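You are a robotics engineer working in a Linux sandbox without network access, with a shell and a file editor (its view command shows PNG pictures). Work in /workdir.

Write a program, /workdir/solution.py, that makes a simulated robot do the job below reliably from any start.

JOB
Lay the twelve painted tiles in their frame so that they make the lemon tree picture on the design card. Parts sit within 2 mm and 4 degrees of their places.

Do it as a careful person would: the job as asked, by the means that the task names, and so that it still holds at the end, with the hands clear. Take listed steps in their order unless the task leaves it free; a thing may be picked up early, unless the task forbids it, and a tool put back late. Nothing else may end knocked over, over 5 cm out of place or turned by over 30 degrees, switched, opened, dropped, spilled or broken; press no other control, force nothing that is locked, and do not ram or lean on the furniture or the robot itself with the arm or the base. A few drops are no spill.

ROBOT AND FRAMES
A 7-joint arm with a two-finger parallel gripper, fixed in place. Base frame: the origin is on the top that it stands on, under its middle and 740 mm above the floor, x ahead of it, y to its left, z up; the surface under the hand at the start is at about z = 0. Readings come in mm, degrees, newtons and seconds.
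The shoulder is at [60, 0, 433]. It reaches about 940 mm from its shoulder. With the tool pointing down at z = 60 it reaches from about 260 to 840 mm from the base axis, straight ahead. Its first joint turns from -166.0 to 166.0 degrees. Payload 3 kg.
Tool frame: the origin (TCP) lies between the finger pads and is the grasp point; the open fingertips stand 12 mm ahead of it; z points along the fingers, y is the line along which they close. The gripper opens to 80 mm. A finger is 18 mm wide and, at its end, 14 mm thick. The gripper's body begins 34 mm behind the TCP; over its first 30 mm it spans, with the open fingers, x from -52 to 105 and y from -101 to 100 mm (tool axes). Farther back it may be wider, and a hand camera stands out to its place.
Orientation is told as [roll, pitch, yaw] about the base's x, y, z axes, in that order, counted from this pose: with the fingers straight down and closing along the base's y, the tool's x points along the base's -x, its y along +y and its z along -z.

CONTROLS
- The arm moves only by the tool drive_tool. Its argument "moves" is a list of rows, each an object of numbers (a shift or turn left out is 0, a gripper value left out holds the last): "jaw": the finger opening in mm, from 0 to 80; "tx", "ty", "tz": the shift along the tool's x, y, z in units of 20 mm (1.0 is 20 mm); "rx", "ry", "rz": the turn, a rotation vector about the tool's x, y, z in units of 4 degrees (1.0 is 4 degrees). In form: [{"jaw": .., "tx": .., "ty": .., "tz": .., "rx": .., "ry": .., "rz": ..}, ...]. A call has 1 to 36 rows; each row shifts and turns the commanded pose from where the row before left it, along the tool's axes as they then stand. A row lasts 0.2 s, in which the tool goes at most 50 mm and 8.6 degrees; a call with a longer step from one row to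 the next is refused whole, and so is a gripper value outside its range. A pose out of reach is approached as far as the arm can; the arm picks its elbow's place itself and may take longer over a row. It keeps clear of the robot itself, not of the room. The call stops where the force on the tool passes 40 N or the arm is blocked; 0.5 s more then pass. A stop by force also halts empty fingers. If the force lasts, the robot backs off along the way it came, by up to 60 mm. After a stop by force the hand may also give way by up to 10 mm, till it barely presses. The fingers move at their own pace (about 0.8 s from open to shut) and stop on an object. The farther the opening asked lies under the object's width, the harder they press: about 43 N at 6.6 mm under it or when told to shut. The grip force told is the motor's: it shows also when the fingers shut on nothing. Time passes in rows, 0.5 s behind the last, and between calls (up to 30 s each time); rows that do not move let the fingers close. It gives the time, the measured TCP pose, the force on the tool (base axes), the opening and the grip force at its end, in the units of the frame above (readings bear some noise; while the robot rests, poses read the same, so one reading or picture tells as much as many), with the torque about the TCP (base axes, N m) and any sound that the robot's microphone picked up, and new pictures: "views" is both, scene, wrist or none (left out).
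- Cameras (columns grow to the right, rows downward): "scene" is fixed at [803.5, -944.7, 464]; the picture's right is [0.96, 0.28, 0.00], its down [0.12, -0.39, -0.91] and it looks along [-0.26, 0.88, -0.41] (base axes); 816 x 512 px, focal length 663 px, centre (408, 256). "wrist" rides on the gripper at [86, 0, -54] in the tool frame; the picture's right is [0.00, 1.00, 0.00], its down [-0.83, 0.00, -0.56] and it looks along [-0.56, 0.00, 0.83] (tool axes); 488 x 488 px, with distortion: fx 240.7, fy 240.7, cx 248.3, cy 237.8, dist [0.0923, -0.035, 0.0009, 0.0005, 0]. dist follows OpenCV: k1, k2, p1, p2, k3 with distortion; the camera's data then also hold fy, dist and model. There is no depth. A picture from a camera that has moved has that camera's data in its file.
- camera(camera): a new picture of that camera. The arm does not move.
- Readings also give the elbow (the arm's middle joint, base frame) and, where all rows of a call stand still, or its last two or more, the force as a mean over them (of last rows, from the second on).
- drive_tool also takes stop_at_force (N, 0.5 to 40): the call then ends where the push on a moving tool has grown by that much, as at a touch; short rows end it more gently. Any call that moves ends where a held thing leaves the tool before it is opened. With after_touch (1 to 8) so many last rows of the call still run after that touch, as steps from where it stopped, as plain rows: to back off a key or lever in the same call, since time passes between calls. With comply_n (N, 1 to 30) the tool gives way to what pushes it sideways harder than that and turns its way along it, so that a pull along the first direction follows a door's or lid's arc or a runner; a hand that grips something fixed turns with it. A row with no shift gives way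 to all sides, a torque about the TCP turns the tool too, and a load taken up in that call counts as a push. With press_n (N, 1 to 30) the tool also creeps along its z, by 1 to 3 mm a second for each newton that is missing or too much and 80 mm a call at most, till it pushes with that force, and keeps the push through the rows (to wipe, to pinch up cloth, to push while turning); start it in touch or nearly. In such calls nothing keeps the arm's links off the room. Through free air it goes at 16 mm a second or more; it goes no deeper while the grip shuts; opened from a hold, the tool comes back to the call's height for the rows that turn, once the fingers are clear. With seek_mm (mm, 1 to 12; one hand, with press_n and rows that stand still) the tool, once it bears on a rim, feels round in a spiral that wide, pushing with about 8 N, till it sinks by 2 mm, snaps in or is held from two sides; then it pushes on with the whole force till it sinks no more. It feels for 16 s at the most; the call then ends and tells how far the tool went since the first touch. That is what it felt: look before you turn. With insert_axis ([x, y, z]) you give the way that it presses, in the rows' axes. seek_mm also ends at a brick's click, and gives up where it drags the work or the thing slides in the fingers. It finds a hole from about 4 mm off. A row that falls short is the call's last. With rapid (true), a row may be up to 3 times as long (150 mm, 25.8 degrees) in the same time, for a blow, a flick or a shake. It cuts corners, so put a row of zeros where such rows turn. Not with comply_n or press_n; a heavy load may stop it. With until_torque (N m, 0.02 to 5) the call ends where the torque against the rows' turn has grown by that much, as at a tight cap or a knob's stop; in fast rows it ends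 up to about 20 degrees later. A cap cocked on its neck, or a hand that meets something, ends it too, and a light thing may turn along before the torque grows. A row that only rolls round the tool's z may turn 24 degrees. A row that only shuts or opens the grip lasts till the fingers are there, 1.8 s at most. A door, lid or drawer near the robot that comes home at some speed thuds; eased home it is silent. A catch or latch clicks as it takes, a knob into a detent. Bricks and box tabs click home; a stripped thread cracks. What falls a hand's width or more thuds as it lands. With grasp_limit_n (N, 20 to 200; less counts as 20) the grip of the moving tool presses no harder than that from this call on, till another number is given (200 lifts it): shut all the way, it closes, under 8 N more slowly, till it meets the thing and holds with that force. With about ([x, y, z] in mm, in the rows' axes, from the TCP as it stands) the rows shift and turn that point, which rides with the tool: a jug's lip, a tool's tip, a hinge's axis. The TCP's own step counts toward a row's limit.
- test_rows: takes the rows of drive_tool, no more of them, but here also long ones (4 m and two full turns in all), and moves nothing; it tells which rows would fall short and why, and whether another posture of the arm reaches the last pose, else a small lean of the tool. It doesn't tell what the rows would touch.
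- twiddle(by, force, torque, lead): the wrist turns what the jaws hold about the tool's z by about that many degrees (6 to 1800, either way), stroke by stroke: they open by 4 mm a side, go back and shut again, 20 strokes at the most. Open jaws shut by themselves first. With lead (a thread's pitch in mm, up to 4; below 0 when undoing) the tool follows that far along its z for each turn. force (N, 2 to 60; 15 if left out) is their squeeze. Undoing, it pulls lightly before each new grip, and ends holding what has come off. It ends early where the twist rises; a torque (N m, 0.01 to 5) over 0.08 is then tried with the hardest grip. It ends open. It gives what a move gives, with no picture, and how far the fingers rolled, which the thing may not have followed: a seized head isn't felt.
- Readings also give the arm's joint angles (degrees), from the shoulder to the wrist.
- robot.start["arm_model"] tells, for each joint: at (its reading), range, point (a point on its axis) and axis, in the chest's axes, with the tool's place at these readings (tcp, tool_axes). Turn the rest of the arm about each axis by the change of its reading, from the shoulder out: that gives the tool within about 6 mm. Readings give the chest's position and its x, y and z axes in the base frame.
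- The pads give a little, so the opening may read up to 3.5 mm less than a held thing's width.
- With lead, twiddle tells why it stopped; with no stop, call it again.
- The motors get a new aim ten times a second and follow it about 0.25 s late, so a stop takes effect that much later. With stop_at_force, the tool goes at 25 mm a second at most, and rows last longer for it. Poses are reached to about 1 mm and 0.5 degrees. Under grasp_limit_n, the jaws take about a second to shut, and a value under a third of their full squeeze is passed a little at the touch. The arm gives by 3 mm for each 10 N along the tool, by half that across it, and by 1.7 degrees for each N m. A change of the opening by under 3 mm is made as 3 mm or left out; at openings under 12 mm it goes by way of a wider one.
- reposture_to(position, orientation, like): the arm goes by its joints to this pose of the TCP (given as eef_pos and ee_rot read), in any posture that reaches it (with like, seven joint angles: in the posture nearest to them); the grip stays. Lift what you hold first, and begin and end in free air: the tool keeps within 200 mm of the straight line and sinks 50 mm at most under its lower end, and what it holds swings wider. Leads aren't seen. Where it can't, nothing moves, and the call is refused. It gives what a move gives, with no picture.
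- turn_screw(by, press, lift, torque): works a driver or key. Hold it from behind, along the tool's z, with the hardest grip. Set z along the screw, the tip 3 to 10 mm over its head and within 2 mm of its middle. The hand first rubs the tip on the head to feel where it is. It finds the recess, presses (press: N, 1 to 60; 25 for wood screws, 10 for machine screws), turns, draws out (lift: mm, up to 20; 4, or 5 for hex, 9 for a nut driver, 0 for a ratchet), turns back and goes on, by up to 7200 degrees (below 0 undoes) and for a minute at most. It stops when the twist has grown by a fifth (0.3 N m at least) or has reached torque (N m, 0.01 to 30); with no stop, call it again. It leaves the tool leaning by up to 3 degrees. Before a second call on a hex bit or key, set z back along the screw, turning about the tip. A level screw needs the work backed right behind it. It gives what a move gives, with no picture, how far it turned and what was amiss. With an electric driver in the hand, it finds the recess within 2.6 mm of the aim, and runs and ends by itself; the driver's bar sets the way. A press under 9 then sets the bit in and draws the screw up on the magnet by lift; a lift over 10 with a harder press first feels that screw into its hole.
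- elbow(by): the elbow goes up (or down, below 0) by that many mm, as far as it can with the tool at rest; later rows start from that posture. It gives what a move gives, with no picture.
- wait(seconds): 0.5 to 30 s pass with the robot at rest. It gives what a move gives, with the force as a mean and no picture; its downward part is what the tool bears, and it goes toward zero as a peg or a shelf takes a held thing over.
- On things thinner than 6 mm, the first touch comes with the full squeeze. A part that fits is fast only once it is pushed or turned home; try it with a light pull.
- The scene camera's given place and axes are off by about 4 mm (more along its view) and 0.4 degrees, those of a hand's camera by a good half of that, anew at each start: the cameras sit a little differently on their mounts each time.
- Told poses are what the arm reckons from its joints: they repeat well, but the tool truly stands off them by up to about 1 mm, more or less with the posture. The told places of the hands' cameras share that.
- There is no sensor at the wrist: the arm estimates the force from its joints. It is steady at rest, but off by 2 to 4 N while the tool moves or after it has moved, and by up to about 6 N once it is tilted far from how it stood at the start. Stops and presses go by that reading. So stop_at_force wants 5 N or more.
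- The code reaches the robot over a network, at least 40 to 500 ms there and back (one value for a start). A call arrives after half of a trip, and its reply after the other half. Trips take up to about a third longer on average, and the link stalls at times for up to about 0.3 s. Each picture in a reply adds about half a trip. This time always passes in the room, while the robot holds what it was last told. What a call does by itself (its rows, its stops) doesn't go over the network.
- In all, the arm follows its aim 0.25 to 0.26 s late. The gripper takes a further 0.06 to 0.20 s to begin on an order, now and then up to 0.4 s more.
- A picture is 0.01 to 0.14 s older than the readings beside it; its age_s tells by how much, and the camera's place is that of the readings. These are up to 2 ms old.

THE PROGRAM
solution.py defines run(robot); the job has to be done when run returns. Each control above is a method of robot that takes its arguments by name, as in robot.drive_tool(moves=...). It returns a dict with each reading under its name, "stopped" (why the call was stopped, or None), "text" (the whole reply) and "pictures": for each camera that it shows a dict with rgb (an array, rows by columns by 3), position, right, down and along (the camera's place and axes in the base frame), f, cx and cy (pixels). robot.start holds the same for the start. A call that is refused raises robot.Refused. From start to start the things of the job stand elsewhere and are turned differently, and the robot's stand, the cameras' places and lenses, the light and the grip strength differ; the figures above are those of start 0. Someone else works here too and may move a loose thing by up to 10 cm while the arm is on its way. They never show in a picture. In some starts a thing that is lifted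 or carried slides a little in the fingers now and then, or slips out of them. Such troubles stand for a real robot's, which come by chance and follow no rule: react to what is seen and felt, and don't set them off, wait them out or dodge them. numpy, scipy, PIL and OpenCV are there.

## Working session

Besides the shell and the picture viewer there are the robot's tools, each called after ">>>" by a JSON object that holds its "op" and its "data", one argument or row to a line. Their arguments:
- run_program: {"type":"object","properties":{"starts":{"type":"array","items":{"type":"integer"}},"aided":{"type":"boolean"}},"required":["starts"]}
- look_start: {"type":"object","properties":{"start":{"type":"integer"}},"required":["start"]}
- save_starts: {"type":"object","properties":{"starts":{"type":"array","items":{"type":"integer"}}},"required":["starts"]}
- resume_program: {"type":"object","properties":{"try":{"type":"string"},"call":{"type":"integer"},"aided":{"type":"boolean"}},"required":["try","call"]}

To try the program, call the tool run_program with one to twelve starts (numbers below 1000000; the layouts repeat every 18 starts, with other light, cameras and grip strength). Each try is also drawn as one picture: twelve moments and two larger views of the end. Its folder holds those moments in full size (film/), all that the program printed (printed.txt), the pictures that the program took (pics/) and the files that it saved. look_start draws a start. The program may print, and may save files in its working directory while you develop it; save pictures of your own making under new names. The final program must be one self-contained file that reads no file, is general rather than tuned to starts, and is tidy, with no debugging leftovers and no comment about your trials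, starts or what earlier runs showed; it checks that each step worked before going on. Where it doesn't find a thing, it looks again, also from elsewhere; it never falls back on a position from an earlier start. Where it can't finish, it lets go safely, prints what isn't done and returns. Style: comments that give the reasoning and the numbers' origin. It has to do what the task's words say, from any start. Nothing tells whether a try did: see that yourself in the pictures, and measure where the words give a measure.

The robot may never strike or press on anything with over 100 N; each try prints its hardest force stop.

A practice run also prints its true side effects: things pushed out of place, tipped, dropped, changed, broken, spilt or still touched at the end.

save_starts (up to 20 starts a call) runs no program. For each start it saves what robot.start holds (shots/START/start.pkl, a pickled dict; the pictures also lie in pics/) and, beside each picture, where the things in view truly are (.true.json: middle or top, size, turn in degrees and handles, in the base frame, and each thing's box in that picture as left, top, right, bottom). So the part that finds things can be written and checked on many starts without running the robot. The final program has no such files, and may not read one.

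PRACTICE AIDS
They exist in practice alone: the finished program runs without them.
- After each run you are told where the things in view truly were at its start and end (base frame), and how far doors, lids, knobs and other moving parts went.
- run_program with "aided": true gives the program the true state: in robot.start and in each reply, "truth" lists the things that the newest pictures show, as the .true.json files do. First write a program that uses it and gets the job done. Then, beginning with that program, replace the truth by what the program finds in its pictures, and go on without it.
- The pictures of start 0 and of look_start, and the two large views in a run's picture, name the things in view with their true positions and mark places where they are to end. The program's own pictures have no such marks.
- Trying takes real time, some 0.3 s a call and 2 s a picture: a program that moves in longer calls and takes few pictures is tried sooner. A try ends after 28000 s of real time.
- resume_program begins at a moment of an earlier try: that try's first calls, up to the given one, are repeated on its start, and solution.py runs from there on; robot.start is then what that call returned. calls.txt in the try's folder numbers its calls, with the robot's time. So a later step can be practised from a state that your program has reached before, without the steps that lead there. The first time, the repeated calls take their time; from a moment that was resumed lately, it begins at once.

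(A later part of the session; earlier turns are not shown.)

>>> {"op": "run_program", "data": {
  "starts": [1,2,3,4,5,6]
}}

```text
start 1: the program ran to its end; ended at 415 s after 229 calls; force stops 1, the hardest at 40 N; side effects: none; picture: runs/015_start1/film.png
truly, at the start (base frame, mm): tile frame middle [348.0, -305.0, 10.0], turned 4.0 degrees; painted tile middle [546.0, -278.0, 6.0], turned -12.0 degrees; painted tile middle [325.0, -605.0, 6.0], turned -112.0 degrees; painted tile middle [722.0, -369.0, 6.0], turned -177.0 degrees; painted tile middle [6.0, -312.0, 6.0], turned 162.0 degrees; painted tile middle [643.0, -475.0, 6.0], turned -19.0 degrees; painted tile middle [594.0, -159.0, 6.0], turned 99.0 degrees; painted tile middle [375.0, -522.0, 6.0], turned -82.0 degrees; painted tile middle [84.0, -176.0, 6.0], turned 29.0 degrees; painted tile middle [706.0, -144.0, 7.0], turned 48.0 degrees; painted tile middle [141.0, -298.0, 7.0], turned 32.0 degrees; painted tile middle [513.0, -518.0, 7.0], turned -86.0 degrees; painted tile middle [-2.0, -401.0, 7.0], turned -77.0 degrees
truly, at the end (base frame, mm): tile frame middle [348.0, -305.0, 10.0], turned 4.0 degrees; painted tile middle [257.0, -254.0, 18.0], turned 5.0 degrees; painted tile middle [314.0, -249.0, 18.0], turned 4.0 degrees; painted tile middle [373.0, -244.0, 18.0], turned 5.0 degrees; painted tile middle [431.0, -240.0, 18.0], turned 4.0 degrees; painted tile middle [262.0, -311.0, 18.0], turned 5.0 degrees; painted tile middle [319.0, -307.0, 18.0], turned 4.0 degrees; painted tile middle [377.0, -302.0, 18.0], turned 4.0 degrees; painted tile middle [435.0, -298.0, 18.0], turned 4.0 degrees; painted tile middle [266.0, -369.0, 19.0], turned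 5.0 degrees; painted tile middle [324.0, -365.0, 19.0], turned 5.0 degrees; painted tile middle [382.0, -360.0, 19.0], turned 4.0 degrees; painted tile middle [439.0, -356.0, 19.0], turned 4.0 degrees; design card middle [342.0, -48.0, 133.0], turned 4.0 degrees
 ]
    [310s] look 37 at [ 706.1 -145.8   67.2   -0.1   -0.3   48. ] q [-17  53   4  95  -6  32 -57]
  [318s] take [8] True (53.0, array([ 707.2, -143.6,   12.7,    0. ,    0. ,   48. ]))
    [323s] look 38 at [ 316.2 -365.7   66.    -0.2    0.1    4.3] q [-53  34  -1 141   4   4 -62]
  [323s] find_frame [] True [ 348.9 -304.9   18.3    0.     0.1    4.4]
  tile 9 held [ 0.4  0.  -7.9 -0.9  0.8 -0.2] z -8.4 stops 15.8 off [ 0.3  0.1  3.8  0.2 -0.2 -0.3] grip 8.3
    [332s] look 39 at [ 266.2 -369.5   81.4    0.2   -0.2    4.8] q [-61  30   0 146   1   4 -67]
  tile 9 lies [ 0.5  0.3 -0.  -0.   1.1  0.4]
    [338s] look 40 at [ 719.4 -369.4   65.7    0.1    0.2   93.4] q [ -39   71   16   61  -20   50 -114]
  [345s] take [2] True (53.0, array([ 722.4, -368.8,   12.7,    0. ,    0. ,  183. ]))
    [353s] look 41 at [ 377.4 -294.2   65.6   -0.1   -0.1  -85.6] q [-29  34  -6 142  36   6  15]
  [353s] find_frame [] True [ 348.2 -305.1   18.1    0.    -0.     4.3]
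  tile 3 held [   1.3   -0.    -9.     0.7    0.1 -269.7] z -8.4 stops 16.0 off [ 0.8  0.6  4.  -0.1 -0.1 -0. ] grip 8.3
    [362s] look 42 at [ 373.3 -243.5   82.1   -0.1   -0.1  -86. ] q [-25  29  -4 149  39   3  18]
  tile 3 lies [ 0.2 -0.8 -1.   0.6 -0.   0.4]
  slide tile 8 [  90. -188.   28.   -5.  -25.   96.] by [ -78. -134.    0.]
  [381s] wipe [] True (array([  14.1, -320.8,   28.5,   -4.6,  -24.8,   96. ]), [1.2, 2.0, 8.6])
    [388s] look 43 at [   6.5 -315.6   64.8    0.3    0.    29.2] q [ -94   31  -12  160  -32  -12 -103]
  [395s] take [7] True (53.0, array([   8.8, -309.4,   12.7,    0. ,    0. ,   29.1]))
    [401s] look 44 at [ 485.4 -295.4   66.     0.1   -0.1    4.2] q [-32  39  -2 128   6  13 -44]
  [401s] find_frame [] True [ 348.7 -304.8   17.7   -0.1    0.1    4.3]
    STOP stopped in row 7: the force on the tool passed its limit at 40 N (the readings are from after the stop); the commanded pose is now the measured one [ 434.4 -299.4   37.8    0.1    0.     4.7] [0.7, -0.7, -1.4]
  tile 8 held [ 0.7 -0.1 -7.7 -0.2  0.2 -0.2] z -8.0 stops 17.1 off [-0.5 -1.1  5.1  0.1  0.   0.2] grip 8.3
    [410s] look 45 at [ 435.1 -298.9   81.8    0.1    0.     4.7] q [-36  33  -2 136   6  10 -47]
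  tile 8 lies [ 0.3  0.5  0.5 -0.4  0.2 -0.1]
    [414s] look 46 at [ 293.2 -303.5  298.1   -0.3    0.2    0.1] q [-43 -16 -10 158  -5  37 -49]
  [414s] find_frame [] True [ 348.3 -304.8   18.    -0.    -0.     4.4]
  [414s] note_tiles [] [] []
Done: all twelve tiles lie in the frame as on the card.

start 2: the program ran to its end; ended at 588 s after 313 calls; force stops 0; side effects: none; picture: runs/015_start2/film.png
truly, at the start (base frame, mm): tile frame middle [446.0, 214.0, 10.0], turned 77.0 degrees; painted tile middle [725.0, 407.0, 6.0], turned 111.0 degrees; painted tile middle [37.0, 317.0, 6.0], turned 141.0 degrees; painted tile middle [728.0, -1.0, 6.0], turned 110.0 degrees; painted tile middle [245.0, 220.0, 6.0], turned 176.0 degrees; painted tile middle [692.0, 200.0, 6.0], turned 54.0 degrees; painted tile middle [693.0, 507.0, 6.0], turned -149.0 degrees; painted tile middle [254.0, 128.0, 6.0], turned 107.0 degrees; painted tile middle [210.0, 367.0, 6.0], turned 173.0 degrees; painted tile middle [679.0, 314.0, 7.0], turned -41.0 degrees; painted tile middle [169.0, 469.0, 7.0], turned -103.0 degrees; painted tile middle [693.0, 103.0, 7.0], turned 40.0 degrees; painted tile middle [142.0, 263.0, 7.0], turned 134.0 degrees
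truly, at the end (base frame, mm): tile frame middle [446.0, 214.0, 10.0], turned 77.0 degrees; painted tile middle [370.0, 141.0, 18.0], turned 77.0 degrees; painted tile middle [384.0, 198.0, 18.0], turned 77.0 degrees; painted tile middle [396.0, 254.0, 18.0], turned 77.0 degrees; painted tile middle [408.0, 311.0, 18.0], turned 77.0 degrees; painted tile middle [427.0, 128.0, 18.0], turned 77.0 degrees; painted tile middle [440.0, 185.0, 18.0], turned 77.0 degrees; painted tile middle [453.0, 242.0, 18.0], turned 78.0 degrees; painted tile middle [465.0, 299.0, 18.0], turned 77.0 degrees; painted tile middle [484.0, 116.0, 19.0], turned 77.0 degrees; painted tile middle [497.0, 172.0, 19.0], turned 77.0 degrees; painted tile middle [509.0, 229.0, 19.0], turned 77.0 degrees; painted tile middle [522.0, 286.0, 19.0], turned 78.0 degrees; design card middle [419.0, 557.0, 133.0], turned -1.0 degrees
ps 17.4 off [-0.6 -0.6  5.4  0.   0.  -0.1] grip 8.3
    [475s] look 45 at [447.  183.   65.4   0.   -0.1 167.6] q [   6   35   10  140  -49    8 -104]
  [475s] find_frame [] True [446.  213.4  17.4   0.1  -0.1  77.5]
  tile 10 held [  1.   -0.2  -7.1   0.2  -0.2 -90.3] z -7.3 stops 17.3 off [ 0.1  0.2  5.3  0.  -0.2  0.3] grip 8.3
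    [484s] look 46 at [447.9 183.5  65.4  -0.1   0.1 167.6] q [   5   35   11  140  -50    8 -104]
  [484s] find_frame [] True [446.3 213.2  17.5   0.    0.1  77.4]
  tile 10 held [  0.9  -0.2  -7.    0.2  -0.4 -90.3] z -7.3 stops 17.1 off [-0.3 -0.2  5.1  0.   0.1 -0.2] grip 8.3
    [493s] look 47 at [497.8 171.8  81.7  -0.1   0.1 167.6] q [  -4   36   18  135  -45   15 -113]
  tile 10 lies [ 0.1  0.3  0.4 -0.7  1.1  0. ]
  slide tile 6 [699. 493.  30. -25.   1. 128.] by [-21. -77.   0.]
  [507s] wipe [] True (array([679.1, 418.5,  29.1, -25.7,   0.4, 128. ]), [1.2, 2.2, 9.9])
    [512s] look 48 at [670.5 430.1  65.5  -0.3   0.2 120.6] q [ 24  69  17  66 -22  48 -76]
  [520s] take [5] True (53.1, array([671.4, 432.6,  12.7,   0. ,   0. , 210.1]))
    [526s] look 49 at [488.9 174.4  66.2  -0.1   0.1 -12.7] q [ 28  35  -3 138  15   7  24]
  [526s] find_frame [] True [446.7 213.1  18.2   0.    0.   77.4]
  tile 6 held [   0.1   -0.3   -8.9   -0.1    0.  -269.9] z -8.5 stops 15.9 off [ 0.9  0.6  3.9  0.2 -0.2 -0.1] grip 8.3
    [536s] look 50 at [439.9 185.3  81.5  -0.3   0.  -12.8] q [ 32  30  -3 146  16   4  26]
  tile 6 lies [-0.5 -0.6 -0.5  0.7 -1.4  0. ]
  slide tile 2 [ 49. 318.  25.   0.   0. 272.] by [24.  6.  0.]
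  [555s] wipe [] True (array([ 71.3, 323.8,  24.4,  -0.1,   0. , 271.9]), [-3.0, -2.5, 7.2])
    [561s] look 51 at [ 60.9 321.1  63.9   0.1  -0.3 231.5] q [ 98  33 -18 156 -55 -12 -95]
  [569s] take [1] True (53.1, array([ 59.9, 323.3,  12.7,   0. ,   0. , 141.2]))
    [574s] look 52 at [334.9 208.1  65.    0.2  -0.3 167.6] q [ 36  32 -10 153 -54  -6 -86]
  [574s] find_frame [] True [446.  213.   17.3  -0.2  -0.1  77.4]
  tile 2 held [  0.9  -0.3  -9.4  -0.    0.3 -90.2] z -8.7 stops 15.6 off [ 0.8 -0.8  3.6 -0.1 -0.1 -0. ] grip 8.3
    [583s] look 53 at [383.8 197.5  82.1  -0.1  -0.1 167.6] q [ 16  29   5 150 -52   3 -96]
  tile 2 lies [ 0.9 -0.2  0.3 -0.5  1.2 -0.1]
    [588s] look 54 at [499.5 199.3 298.2   0.1  -0.1 165.4] q [ -21    1   46  140   -1   40 -140]
  [588s] find_frame [] True [447.  213.2  18.    0.   -0.   77.4]
  [588s] note_tiles [] [] []
Done: all twelve tiles lie in the frame as on the card.

start 3: the program ran to its end; ended at 724 s after 409 calls; force stops 0; side effects: none; picture: runs/015_start3/film.png
truly, at the start (base frame, mm): tile frame middle [479.0, -51.0, 10.0], turned -53.0 degrees; painted tile middle [760.0, -192.0, 6.0], turned -56.0 degrees; painted tile middle [275.0, -144.0, 6.0], turned -52.0 degrees; painted tile middle [853.0, -222.0, 6.0], turned -134.0 degrees; painted tile middle [192.0, 2.0, 6.0], turned 13.0 degrees; painted tile middle [648.0, -370.0, 6.0], turned -150.0 degrees; painted tile middle [635.0, -226.0, 6.0], turned -163.0 degrees; painted tile middle [404.0, -265.0, 6.0], turned -52.0 degrees; painted tile middle [266.0, 280.0, 6.0], turned -130.0 degrees; painted tile middle [520.0, -440.0, 7.0], turned 35.0 degrees; painted tile middle [290.0, 154.0, 7.0], turned 109.0 degrees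; painted tile middle [536.0, -279.0, 7.0], turned -87.0 degrees; painted tile middle [399.0, 197.0, 7.0], turned -99.0 degrees; design card middle [718.0, 92.0, 133.0], turned -50.0 degrees
truly, at the end (base frame, mm): tile frame middle [479.0, -51.0, 10.0], turned -53.0 degrees; painted tile middle [474.0, 53.0, 18.0], turned -53.0 degrees; painted tile middle [509.0, 7.0, 18.0], turned -54.0 degrees; painted tile middle [543.0, -40.0, 18.0], turned -53.0 degrees; painted tile middle [577.0, -86.0, 18.0], turned -53.0 degrees; painted tile middle [427.0, 19.0, 18.0], turned -53.0 degrees; painted tile middle [462.0, -29.0, 18.0], turned -53.0 degrees; painted tile middle [496.0, -74.0, 18.0], turned -53.0 degrees; painted tile middle [531.0, -121.0, 18.0], turned -53.0 degrees; painted tile middle [381.0, -16.0, 19.0], turned -54.0 degrees; painted tile middle [415.0, -63.0, 19.0], turned -54.0 degrees; painted tile middle [450.0, -109.0, 19.0], turned -53.0 degrees; painted tile middle [485.0, -156.0, 19.0], turned -53.0 degrees; design card middle [718.0, 92.0, 133.0], turned -50.0 degrees
[ 0.1  0.   4.5  0.   0.  -0.4] grip 8.3
    [615s] look 66 at [508.5   7.2  81.7  -0.1   0.  -54.2] q [ 14  32  -8 141  28   8  34]
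  tile 2 lies [ 0.3 -0.4  0.   0.5  0.3 -0.3]
    REFUSED [[206.8  -4.9  74.1  -7.6  34.3   0.6]
 [206.8  -4.9  29.1  -7.6  34.3   0.6]
 [380.   95.1  29.1  -7.6  34.3   0.6]]
  slide tile 4 [200.   5.  32. -30.  19. -47.] by [173. 100.   0.]
  [632s] wipe [] True (array([372.3, 104.4,  31.7, -30.2,  18.9, -47.1]), [-3.4, 1.8, 7.3])
    [641s] look 67 at [368.2 101.8  62.8  -0.1   0.2 102.5] q [ 24  32 -12 159 -30 -12 -59]
  [648s] take [3] True (52.9, array([363.3, 101.7,  12.7,   0. ,   0. ,  12.3]))
    [653s] look 68 at [618.4 -56.3  62.7   0.4  -0.1  36.7] q [-10  43   3 119  -6  19 -38]
  [653s] find_frame [] True [479.4 -51.3  18.2  -0.3  -0.  -53.3]
  tile 4 held [  0.    0.3  -6.5   0.5   0.  -89.6] z -6.5 stops 13.0 off [ 0.6  0.5  1.  -0.3  0.   0.2] grip 6.3
    [662s] look 69 at [578.1 -86.5  77.    0.   -0.3  36.6] q [-14  38   3 127  -7  15 -41]
  tile 4 lies [-0.4  0.3 -0.6 -0.2 -0.7 -0.1]
  slide tile 3 [ 853. -211.   30.  -25.   -0.   75.] by [-69.  40.   0.]
  [675s] wipe [] True (array([ 787.6, -172. ,   29.1,  -25.4,   -0.2,   74.4]), [2.5, -1.3, 9.5])
    [681s] look 70 at [ 785.  -184.    65.7    0.2    0.1   46. ] q [-19  68   7  65  -9  47 -56]
  [689s] take [2] True (52.9, array([ 784.3, -183. ,   12.7,    0. ,    0. ,  225.6]))
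    [694s] look 71 at [513.3   0.   65.2   0.2   0.1 126.5] q [-19  36  12 137 -43  10 -94]
  [694s] find_frame [] True [479.  -51.6  18.5   0.2  -0.1 -53.3]
  tile 3 held [   1.3    0.3   -9.1    0.5   -0.1 -180.1] z -9.0 stops 15.3 off [ 0.5  0.1  3.3  0.  -0.1  0.2] grip 8.3
    [703s] look 72 at [544.  -40.7  82.2   0.   -0.1 127. ] q [ -28   36   17  133  -40   16 -103]
  tile 3 lies [-1.   0.3 -2.4 -0.3  0.6  0.3]
    [708s] look 73 at [518.9 -91.3 298.4  -0.1   0.2 134.7] q [ -56   -2   45  143    3   39 -148]
  [708s] find_frame [] True [479.5 -51.7  18.   -0.   -0.  -53.3]
  [708s] note_tiles [] [] [2]
    [719s] look 74 at [674.4 -11.6 297.9   0.    0.1  90.1] q [-35  25  36 111 -19  50 -79]
  [719s] find_frame [] True [479.1 -52.4  18.   -0.    0.  -53.4]
  [719s] note_tiles [] [2] []
    [723s] look 75 at [538.7 -37.8  80.   -0.3  -0.2 127.8] q [-35  38  23 133 -50  18 -96]
  [723s] find_frame [] True [478.2 -51.1  18.   -0.   -0.  -53.5]
  [723s] inspect [2] None ({0, 1, 2, 3, 4, 5, 6, 7, 8, 9, 10, 11}, {})
Done: all twelve tiles lie in the frame as on the card.

start 4: the program ran to its end; ended at 586 s after 327 calls; force stops 0; side effects: none; picture: runs/015_start4/film.png
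truly, at the start (base frame, mm): tile frame middle [524.0, 131.0, 10.0], turned -136.0 degrees; painted tile middle [328.0, -244.0, 6.0], turned 9.0 degrees; painted tile middle [649.0, 328.0, 6.0], turned 33.0 degrees; painted tile middle [475.0, -116.0, 6.0], turned 21.0 degrees; painted tile middle [682.0, 254.0, 6.0], turned 141.0 degrees; painted tile middle [399.0, -34.0, 6.0], turned -156.0 degrees; painted tile middle [271.0, -111.0, 6.0], turned -137.0 degrees; painted tile middle [495.0, 353.0, 6.0], turned 145.0 degrees; painted tile middle [831.0, 275.0, 6.0], turned 62.0 degrees; painted tile middle [272.0, 254.0, 7.0], turned 150.0 degrees; painted tile middle [745.0, 191.0, 7.0], turned -174.0 degrees; painted tile middle [427.0, 254.0, 7.0], turned -62.0 degrees; painted tile middle [691.0, 466.0, 7.0], turned -122.0 degrees; design card middle [732.0, -101.0, 133.0], turned -134.0 degrees
truly, at the end (base frame, mm): tile frame middle [524.0, 131.0, 10.0], turned -136.0 degrees; painted tile middle [627.0, 150.0, 18.0], turned -136.0 degrees; painted tile middle [585.0, 109.0, 18.0], turned -136.0 degrees; painted tile middle [543.0, 69.0, 18.0], turned -136.0 degrees; painted tile middle [501.0, 29.0, 18.0], turned -136.0 degrees; painted tile middle [587.0, 191.0, 18.0], turned -136.0 degrees; painted tile middle [545.0, 151.0, 18.0], turned -136.0 degrees; painted tile middle [503.0, 110.0, 18.0], turned -136.0 degrees; painted tile middle [461.0, 71.0, 18.0], turned -136.0 degrees; painted tile middle [546.0, 233.0, 19.0], turned -136.0 degrees; painted tile middle [504.0, 193.0, 19.0], turned -136.0 degrees; painted tile middle [462.0, 153.0, 19.0], turned -136.0 degrees; painted tile middle [421.0, 113.0, 19.0], turned -136.0 degrees; design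 card middle [732.0, -101.0, 133.0], turned -134.0 degrees
13 169  10  40  80]
  [522s] find_frame [] True [ 524.5  128.8   18.     0.     0.  -136.3]
  [522s] note_tiles [] [] [6, 8, 9]
    [528s] look 59 at [506.3 235.9  79.3   0.    0.2 -44.4] q [ 34  36  -4 131  12  13  63]
  [528s] find_frame [] True [ 523.8  129.4   18.    -0.    -0.  -136.1]
  [528s] inspect [11] None ({0, 1, 2, 3, 4, 5, 7, 10}, {11: array([-121.2,  -17.3,   10. ,    2.4,   -0.6,  362.8])})
    [532s] look 60 at [495.  209.5  87.6  -0.6  -2.5 -43.4] q [ 36  33  -8 136  10  11  64]
  [539s] take [11] True (53.2, array([495.6, 212.2,  38.4,  -0.5,   0.5, 226.9]))
    [543s] look 61 at [455.6  74.9  66.4  -0.3  -0.2 -46.2] q [ 14  32   0 149  12   0  48]
  [543s] find_frame [] True [ 524.2  130.4   18.1    0.    -0.1 -136.5]
  tile 12 held [  0.5   0.3  -8.2   0.4  -0.6 -90.2] z -8.0 stops 16.9 off [0.2 0.6 4.9 0.2 0.2 0.1] grip 8.3
    [551s] look 62 at [420.4 112.8  82.    0.1   0.2 -46.2] q [ 19  28   1 154  15  -2  51]
  tile 12 lies [ 0.1 -0.7  0.4  0.4  0.   0.1]
    [556s] look 63 at [474.9 158.4 297.9   0.1  -0.1 -29.9] q [ 32  -5 -11 147  -2  38  52]
  [556s] find_frame [] True [ 522.8  129.7   17.2    0.1   -0.1 -136.1]
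  [556s] note_tiles [] [6, 9] [8]
    [566s] look 64 at [865.1  88.6 290.7   9.   -4.2 -60.5] q [ 14  54 -14  60  13  57  61]
  [566s] find_frame [] False [ 522.8  129.7   17.2    0.1   -0.1 -136.1]
  [566s] note_tiles [] [] [8]
    [573s] look 65 at [266.1 281.6 298.1  -0.3  -0.1 -29.8] q [ 51 -22   3 164   2  38  83]
  [573s] find_frame [] True [ 523.6  128.8   18.     0.     0.  -136.2]
  [573s] note_tiles [] [6, 8, 9] []
    [579s] look 66 at [559.4 228.7  79.1   0.1   0.1 -45.5] q [ 30  39  -5 123  10  18  63]
  [579s] find_frame [] True [ 524.3  129.9   18.     0.    -0.  -136.3]
  [579s] inspect [8] None ({0, 1, 2, 3, 4, 5, 7, 8, 10, 11}, {6: array([ -1.4,  14.9, -12. ,  -0. ,   0. , 359.5]), 9: array([ -3.1,  11.8, -12. ,  -0. ,   0. , 360.2])})
    [582s] look 67 at [515.6 186.   79.5   0.1   0.1 -46.3] q [ 28  35  -4 134  11  12  60]
  [582s] find_frame [] True [ 524.1  129.9   18.    -0.    -0.  -136.2]
  [582s] inspect [9] None ({0, 1, 2, 3, 4, 5, 7, 8, 10, 11, 9}, {6: array([ -1.5,  15. , -12. ,   0. ,   0. , 359.3])})
    [585s] look 68 at [515.1 100.3  79.5   0.1   0.1 -46.7] q [ 17  33  -3 139  11   9  51]
  [585s] find_frame [] True [ 524.   130.5   18.     0.    -0.  -136.3]
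  [585s] inspect [6] None ({0, 1, 2, 3, 4, 5, 7, 6, 8, 10, 11, 9}, {})
Done: all twelve tiles lie in the frame as on the card.

start 5: the program ran to its end; ended at 426 s after 259 calls; force stops 0; side effects: none; picture: runs/015_start5/film.png
truly, at the start (base frame, mm): tile frame middle [527.0, -98.0, 10.0], turned -48.0 degrees; painted tile middle [778.0, -378.0, 6.0], turned -178.0 degrees; painted tile middle [291.0, -197.0, 6.0], turned -104.0 degrees; painted tile middle [803.0, -215.0, 6.0], turned 105.0 degrees; painted tile middle [309.0, 268.0, 6.0], turned 38.0 degrees; painted tile middle [621.0, -496.0, 6.0], turned -46.0 degrees; painted tile middle [691.0, -245.0, 6.0], turned 164.0 degrees; painted tile middle [376.0, 18.0, 6.0], turned 48.0 degrees; painted tile middle [465.0, 204.0, 6.0], turned -46.0 degrees; painted tile middle [580.0, -368.0, 7.0], turned -90.0 degrees; painted tile middle [411.0, 144.0, 7.0], turned -150.0 degrees; painted tile middle [438.0, -315.0, 7.0], turned 127.0 degrees; painted tile middle [267.0, 2.0, 7.0], turned -44.0 degrees
truly, at the end (base frame, mm): tile frame middle [527.0, -98.0, 10.0], turned -48.0 degrees; painted tile middle [512.0, 6.0, 18.0], turned -49.0 degrees; painted tile middle [551.0, -38.0, 18.0], turned -49.0 degrees; painted tile middle [589.0, -81.0, 18.0], turned -49.0 degrees; painted tile middle [627.0, -125.0, 18.0], turned -49.0 degrees; painted tile middle [469.0, -32.0, 18.0], turned -49.0 degrees; painted tile middle [507.0, -76.0, 18.0], turned -49.0 degrees; painted tile middle [545.0, -119.0, 18.0], turned -48.0 degrees; painted tile middle [585.0, -162.0, 18.0], turned -48.0 degrees; painted tile middle [425.0, -71.0, 19.0], turned -49.0 degrees;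 painted tile middle [464.0, -114.0, 19.0], turned -48.0 degrees; painted tile middle [502.0, -157.0, 19.0], turned -49.0 degrees; painted tile middle [541.0, -201.0, 19.0], turned -48.0 degrees; design card middle [705.0, 104.0, 133.0], turned -52.0 degrees
1.  30.   0.]
  [323s] wipe [] True (array([384. ,  20.1,  27.7,  -0.4,  15.3,   1.3]), [-2.5, -0.7, 9.5])
    [328s] look 39 at [377.4  30.9  64.3   0.1   0.   45.8] q [  8  30  -5 161 -13 -12 -30]
  [335s] take [11] True (52.9, array([377.5,  31.7,  12.7,   0. ,   0. , 316.2]))
    [340s] look 40 at [ 578.6 -167.2   66.3    0.     0.2   41.4] q [-27  41   7 122 -16  17 -48]
  [340s] find_frame [] True [527.1 -97.2  18.4   0.   -0.1 -48.5]
  tile 12 held [  0.7  -0.1  -7.5   0.9   0.3 -89.9] z -8.1 stops 17.1 off [ 0.3 -0.3  5.1 -0.   0.2  0. ] grip 8.3
    [348s] look 41 at [ 540.9 -201.2   82.5    0.     0.2   41.3] q [-32  37   7 128 -17  16 -52]
  tile 12 lies [ 0.2  0.4 -0.5 -0.3  0.3 -0.2]
  slide tile 3 [ 797. -202.   25.    0.    0.   75.] by [-6. 24.  0.]
  [358s] wipe [] True (array([ 793.3, -178.9,   25.1,   -0.4,    0. ,   74.7]), [3.2, -2.2, 8.4])
    [363s] look 42 at [ 794.7 -189.9   66.6    0.2    0.1  104.2] q [ -26   73   20   59  -25   52 -109]
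  [370s] take [2] True (53.0, array([ 797.7, -190.5,   12.7,    0. ,    0. ,  104.3]))
    [376s] look 43 at [ 622.8 -118.5   65.8    0.1    0.   -48.3] q [ -4  44  -7 116  14  21  27]
  [376s] find_frame [] True [526.3 -98.5  18.   -0.   -0.  -48.3]
  tile 3 held [-0.1 -0.2 -8.9  0.7 -0.4  0.2] z -8.7 stops 16.0 off [0.3 0.5 4.  0.  0.1 0.2] grip 8.3
    [384s] look 44 at [589.3 -81.7  81.8   0.    0.1 -48.8] q [  0  38  -7 125  15  18  29]
  tile 3 lies [-0.   1.2 -0.2  0.2  0.2 -0.3]
  slide tile 1 [ 785. -354.   27.    1.  -15.  -27.] by [-21.  77.   0.]
  [397s] wipe [] True (array([ 765.6, -280.1,   26.7,    0.3,  -15.6,  -27. ]), [0.4, -2.1, 9.5])
    [402s] look 45 at [ 756.1 -299.7   66.2   -0.1    0.3    1.7] q [-24  70   1  60  -2  50 -24]
  [408s] take [0] True (52.9, array([ 758.7, -301.3,   12.7,    0. ,    0. ,  182.1]))
    [414s] look 46 at [478.9  42.6  65.6   0.2   0.  131.5] q [-14  34  10 141 -51   7 -86]
  [414s] find_frame [] True [526.7 -97.3  17.7  -0.   -0.1 -48.5]
  tile 1 held [   0.6    0.    -7.9   -0.1    0.  -179.8] z -7.3 stops 17.1 off [ 0.1 -0.4  5.1 -0.1  0.2  0.3] grip 8.3
    [422s] look 47 at [512.9   5.9  81.9  -0.1   0.2 131.1] q [-24  34  16 138 -46  13 -96]
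  tile 1 lies [-1.3 -0.5 -1.3 -0.1  0.6 -0.2]
    [426s] look 48 at [ 575.9 -126.4  297.5   -0.2   -0.3  150.1] q [ -61   12   48  130  -12   43 -155]
  [426s] find_frame [] True [526.5 -97.2  18.   -0.   -0.  -48.6]
  [426s] note_tiles [] [] []
Done: all twelve tiles lie in the frame as on the card.

start 6: the program ran to its end; ended at 873 s after 466 calls; force stops 1, the hardest at 40 N; side effects: none; picture: runs/015_start6/film.png
truly, at the start (base frame, mm): tile frame middle [467.0, -73.0, 10.0], turned 51.0 degrees; painted tile middle [601.0, -203.0, 6.0], turned 99.0 degrees; painted tile middle [190.0, -17.0, 6.0], turned -30.0 degrees; painted tile middle [765.0, -126.0, 6.0], turned 114.0 degrees; painted tile middle [284.0, 257.0, 6.0], turned 36.0 degrees; painted tile middle [621.0, -476.0, 6.0], turned -98.0 degrees; painted tile middle [408.0, -439.0, 6.0], turned 29.0 degrees; painted tile middle [271.0, -165.0, 6.0], turned 11.0 degrees; painted tile middle [359.0, 177.0, 6.0], turned 47.0 degrees; painted tile middle [334.0, -269.0, 7.0], turned 175.0 degrees; painted tile middle [373.0, 72.0, 7.0], turned 25.0 degrees; painted tile middle [604.0, -323.0, 7.0], turned -41.0 degrees; painted tile middle [279.0, 132.0, 7.0], turned -75.0 degrees; design card middle [640.0, 160.0, 133.0], turned -48.0 degrees
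truly, at the end (base frame, mm): tile frame middle [467.0, -73.0, 10.0], turned 51.0 degrees; painted tile middle [567.0, -42.0, 18.0], turned -130.0 degrees; painted tile middle [530.0, -87.0, 18.0], turned -129.0 degrees; painted tile middle [493.0, -132.0, 18.0], turned -130.0 degrees; painted tile middle [457.0, -177.0, 18.0], turned -129.0 degrees; painted tile middle [522.0, -6.0, 18.0], turned -129.0 degrees; painted tile middle [485.0, -51.0, 18.0], turned -129.0 degrees; painted tile middle [375.0, -100.0, 29.0], turned 170.0 degrees; painted tile middle [411.0, -140.0, 18.0], turned -129.0 degrees; painted tile middle [477.0, 31.0, 19.0], turned -129.0 degrees; painted tile middle [441.0, -13.0, 19.0], turned -129.0 degrees; painted tile middle [404.0, -58.0, 19.0], turned -130.0 degrees; painted tile middle [279.0, 132.0, 7.0], turned -75.0 degrees; design card middle [640.0, 160.0, 133.0], turned -48.0 degrees
tiles [] [] [10]
    [752s] look 90 at [476.3 286.  298.7  -0.1  -0.1  29.9] q [-32  10  67 135 -14  42  15]
  [752s] find_frame [] False [ 466.8  -72.8   18.2   -0.2   -0.1 -129.2]
  [752s] note_tiles [] [] [10]
    [761s] look 91 at [199.9 228.9 386.9   0.3   0.2 224.9] q [  38  -55   21  168   18   66 -182]
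  [761s] find_frame [] True [ 468.4  -72.8   17.8   -0.1   -0.  -129.6]
  [761s] note_tiles [] [] [10]
    [772s] look 92 at [775.7 210.4 386.3   0.   -0.1 -30.4] q [  2  42  22  66 -15  75  54]
  [772s] find_frame [] True [ 467.5  -71.4   18.     0.    -0.  -129.2]
  [772s] note_tiles [] [] [10]
    [780s] look 93 at [ 177.8 -348.1  297.4    0.1   -0.1 -105.3] q [-56 -19 -17 161  -9  38  40]
  [780s] find_frame [] False [ 467.5  -71.4   18.     0.    -0.  -129.2]
  [780s] note_tiles [] [] [10]
    [786s] look 94 at [368.5 -91.1  79.7   0.1   0.1 -94.3] q [-19  27   7 162  19 -10  63]
  [786s] find_frame [] True [ 468.5  -74.2   19.1   -0.1   -0.1 -130. ]
  [786s] inspect [6] None ({0, 2, 3, 4, 5, 7, 8, 9}, {6: array([ 52.5, -56.3,  10.2,  -5.7,  15.6, 299.1])})
    REFUSED [[203.5 -22.3  74.5  -9.5  33.8  -7.1]
 [203.5 -22.3  29.5  -9.5  33.8  -7.1]
 [376.7  77.7  29.5  -9.5  33.8  -7.1]]
  slide tile 2 [198. -11.  32. -31.  17. -54.] by [173. 100.   0.]
  [804s] wipe [] True (array([371.8,  87.5,  31.3, -31.3,  17.3, -54.4]), [-3.2, -0.9, 8.9])
    [812s] look 95 at [366.7  82.8  65.2   0.   -0.4  59.7] q [ 20  31 -11 161 -26 -13 -23]
  [820s] take [1] True (52.9, array([363.2,  82.2,  12.7,   0. ,   0. , 329.7]))
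    [825s] look 96 at [ 569.8 -121.8   66.4    0.     0.2  -40. ] q [-10  39  -3 127   8  14  21]
  [825s] find_frame [] True [ 467.3  -72.1   17.7   -0.1    0.  -129.5]
  tile 2 held [  1.   -0.1  -8.1   0.   -0.  -90.5] z -8.2 stops 15.8 off [ 0.1  0.3  3.8 -0.   0.1 -0. ] grip 8.3
    [834s] look 97 at [529.6 -86.8  81.3   0.    0.1 -39.1] q [ -6  33  -3 137   8  10  22]
  tile 2 lies [ 0.7  0.1  0.6 -0.5 -0.   0.8]
    [868s] look 98 at [427.5 -31.7 298.5  -0.1   0.1 -44.8] q [  3 -18  -8 160  -4  38  43]
  [868s] find_frame [] True [ 467.   -71.6   17.7   -0.    -0.  -129.4]
  [868s] note_tiles [] [10] []
    [873s] look 99 at [406.3 -60.1  79.4  -0.2  -0.3 -40.4] q [ -9  27   2 158  12  -6  21]
  [873s] inspect [10] None ({0, 1, 2, 3, 4, 5, 7, 8, 9}, {6: array([ 53. , -54.2,  11.7,  -5.7,  15.5, 298.6]), 10: array([  0.8,   3.4, -11.8,   0. ,   0. , 359.4])})
Not done: tiles [7, 11, 12] (counted row by row) are not in their places.
```

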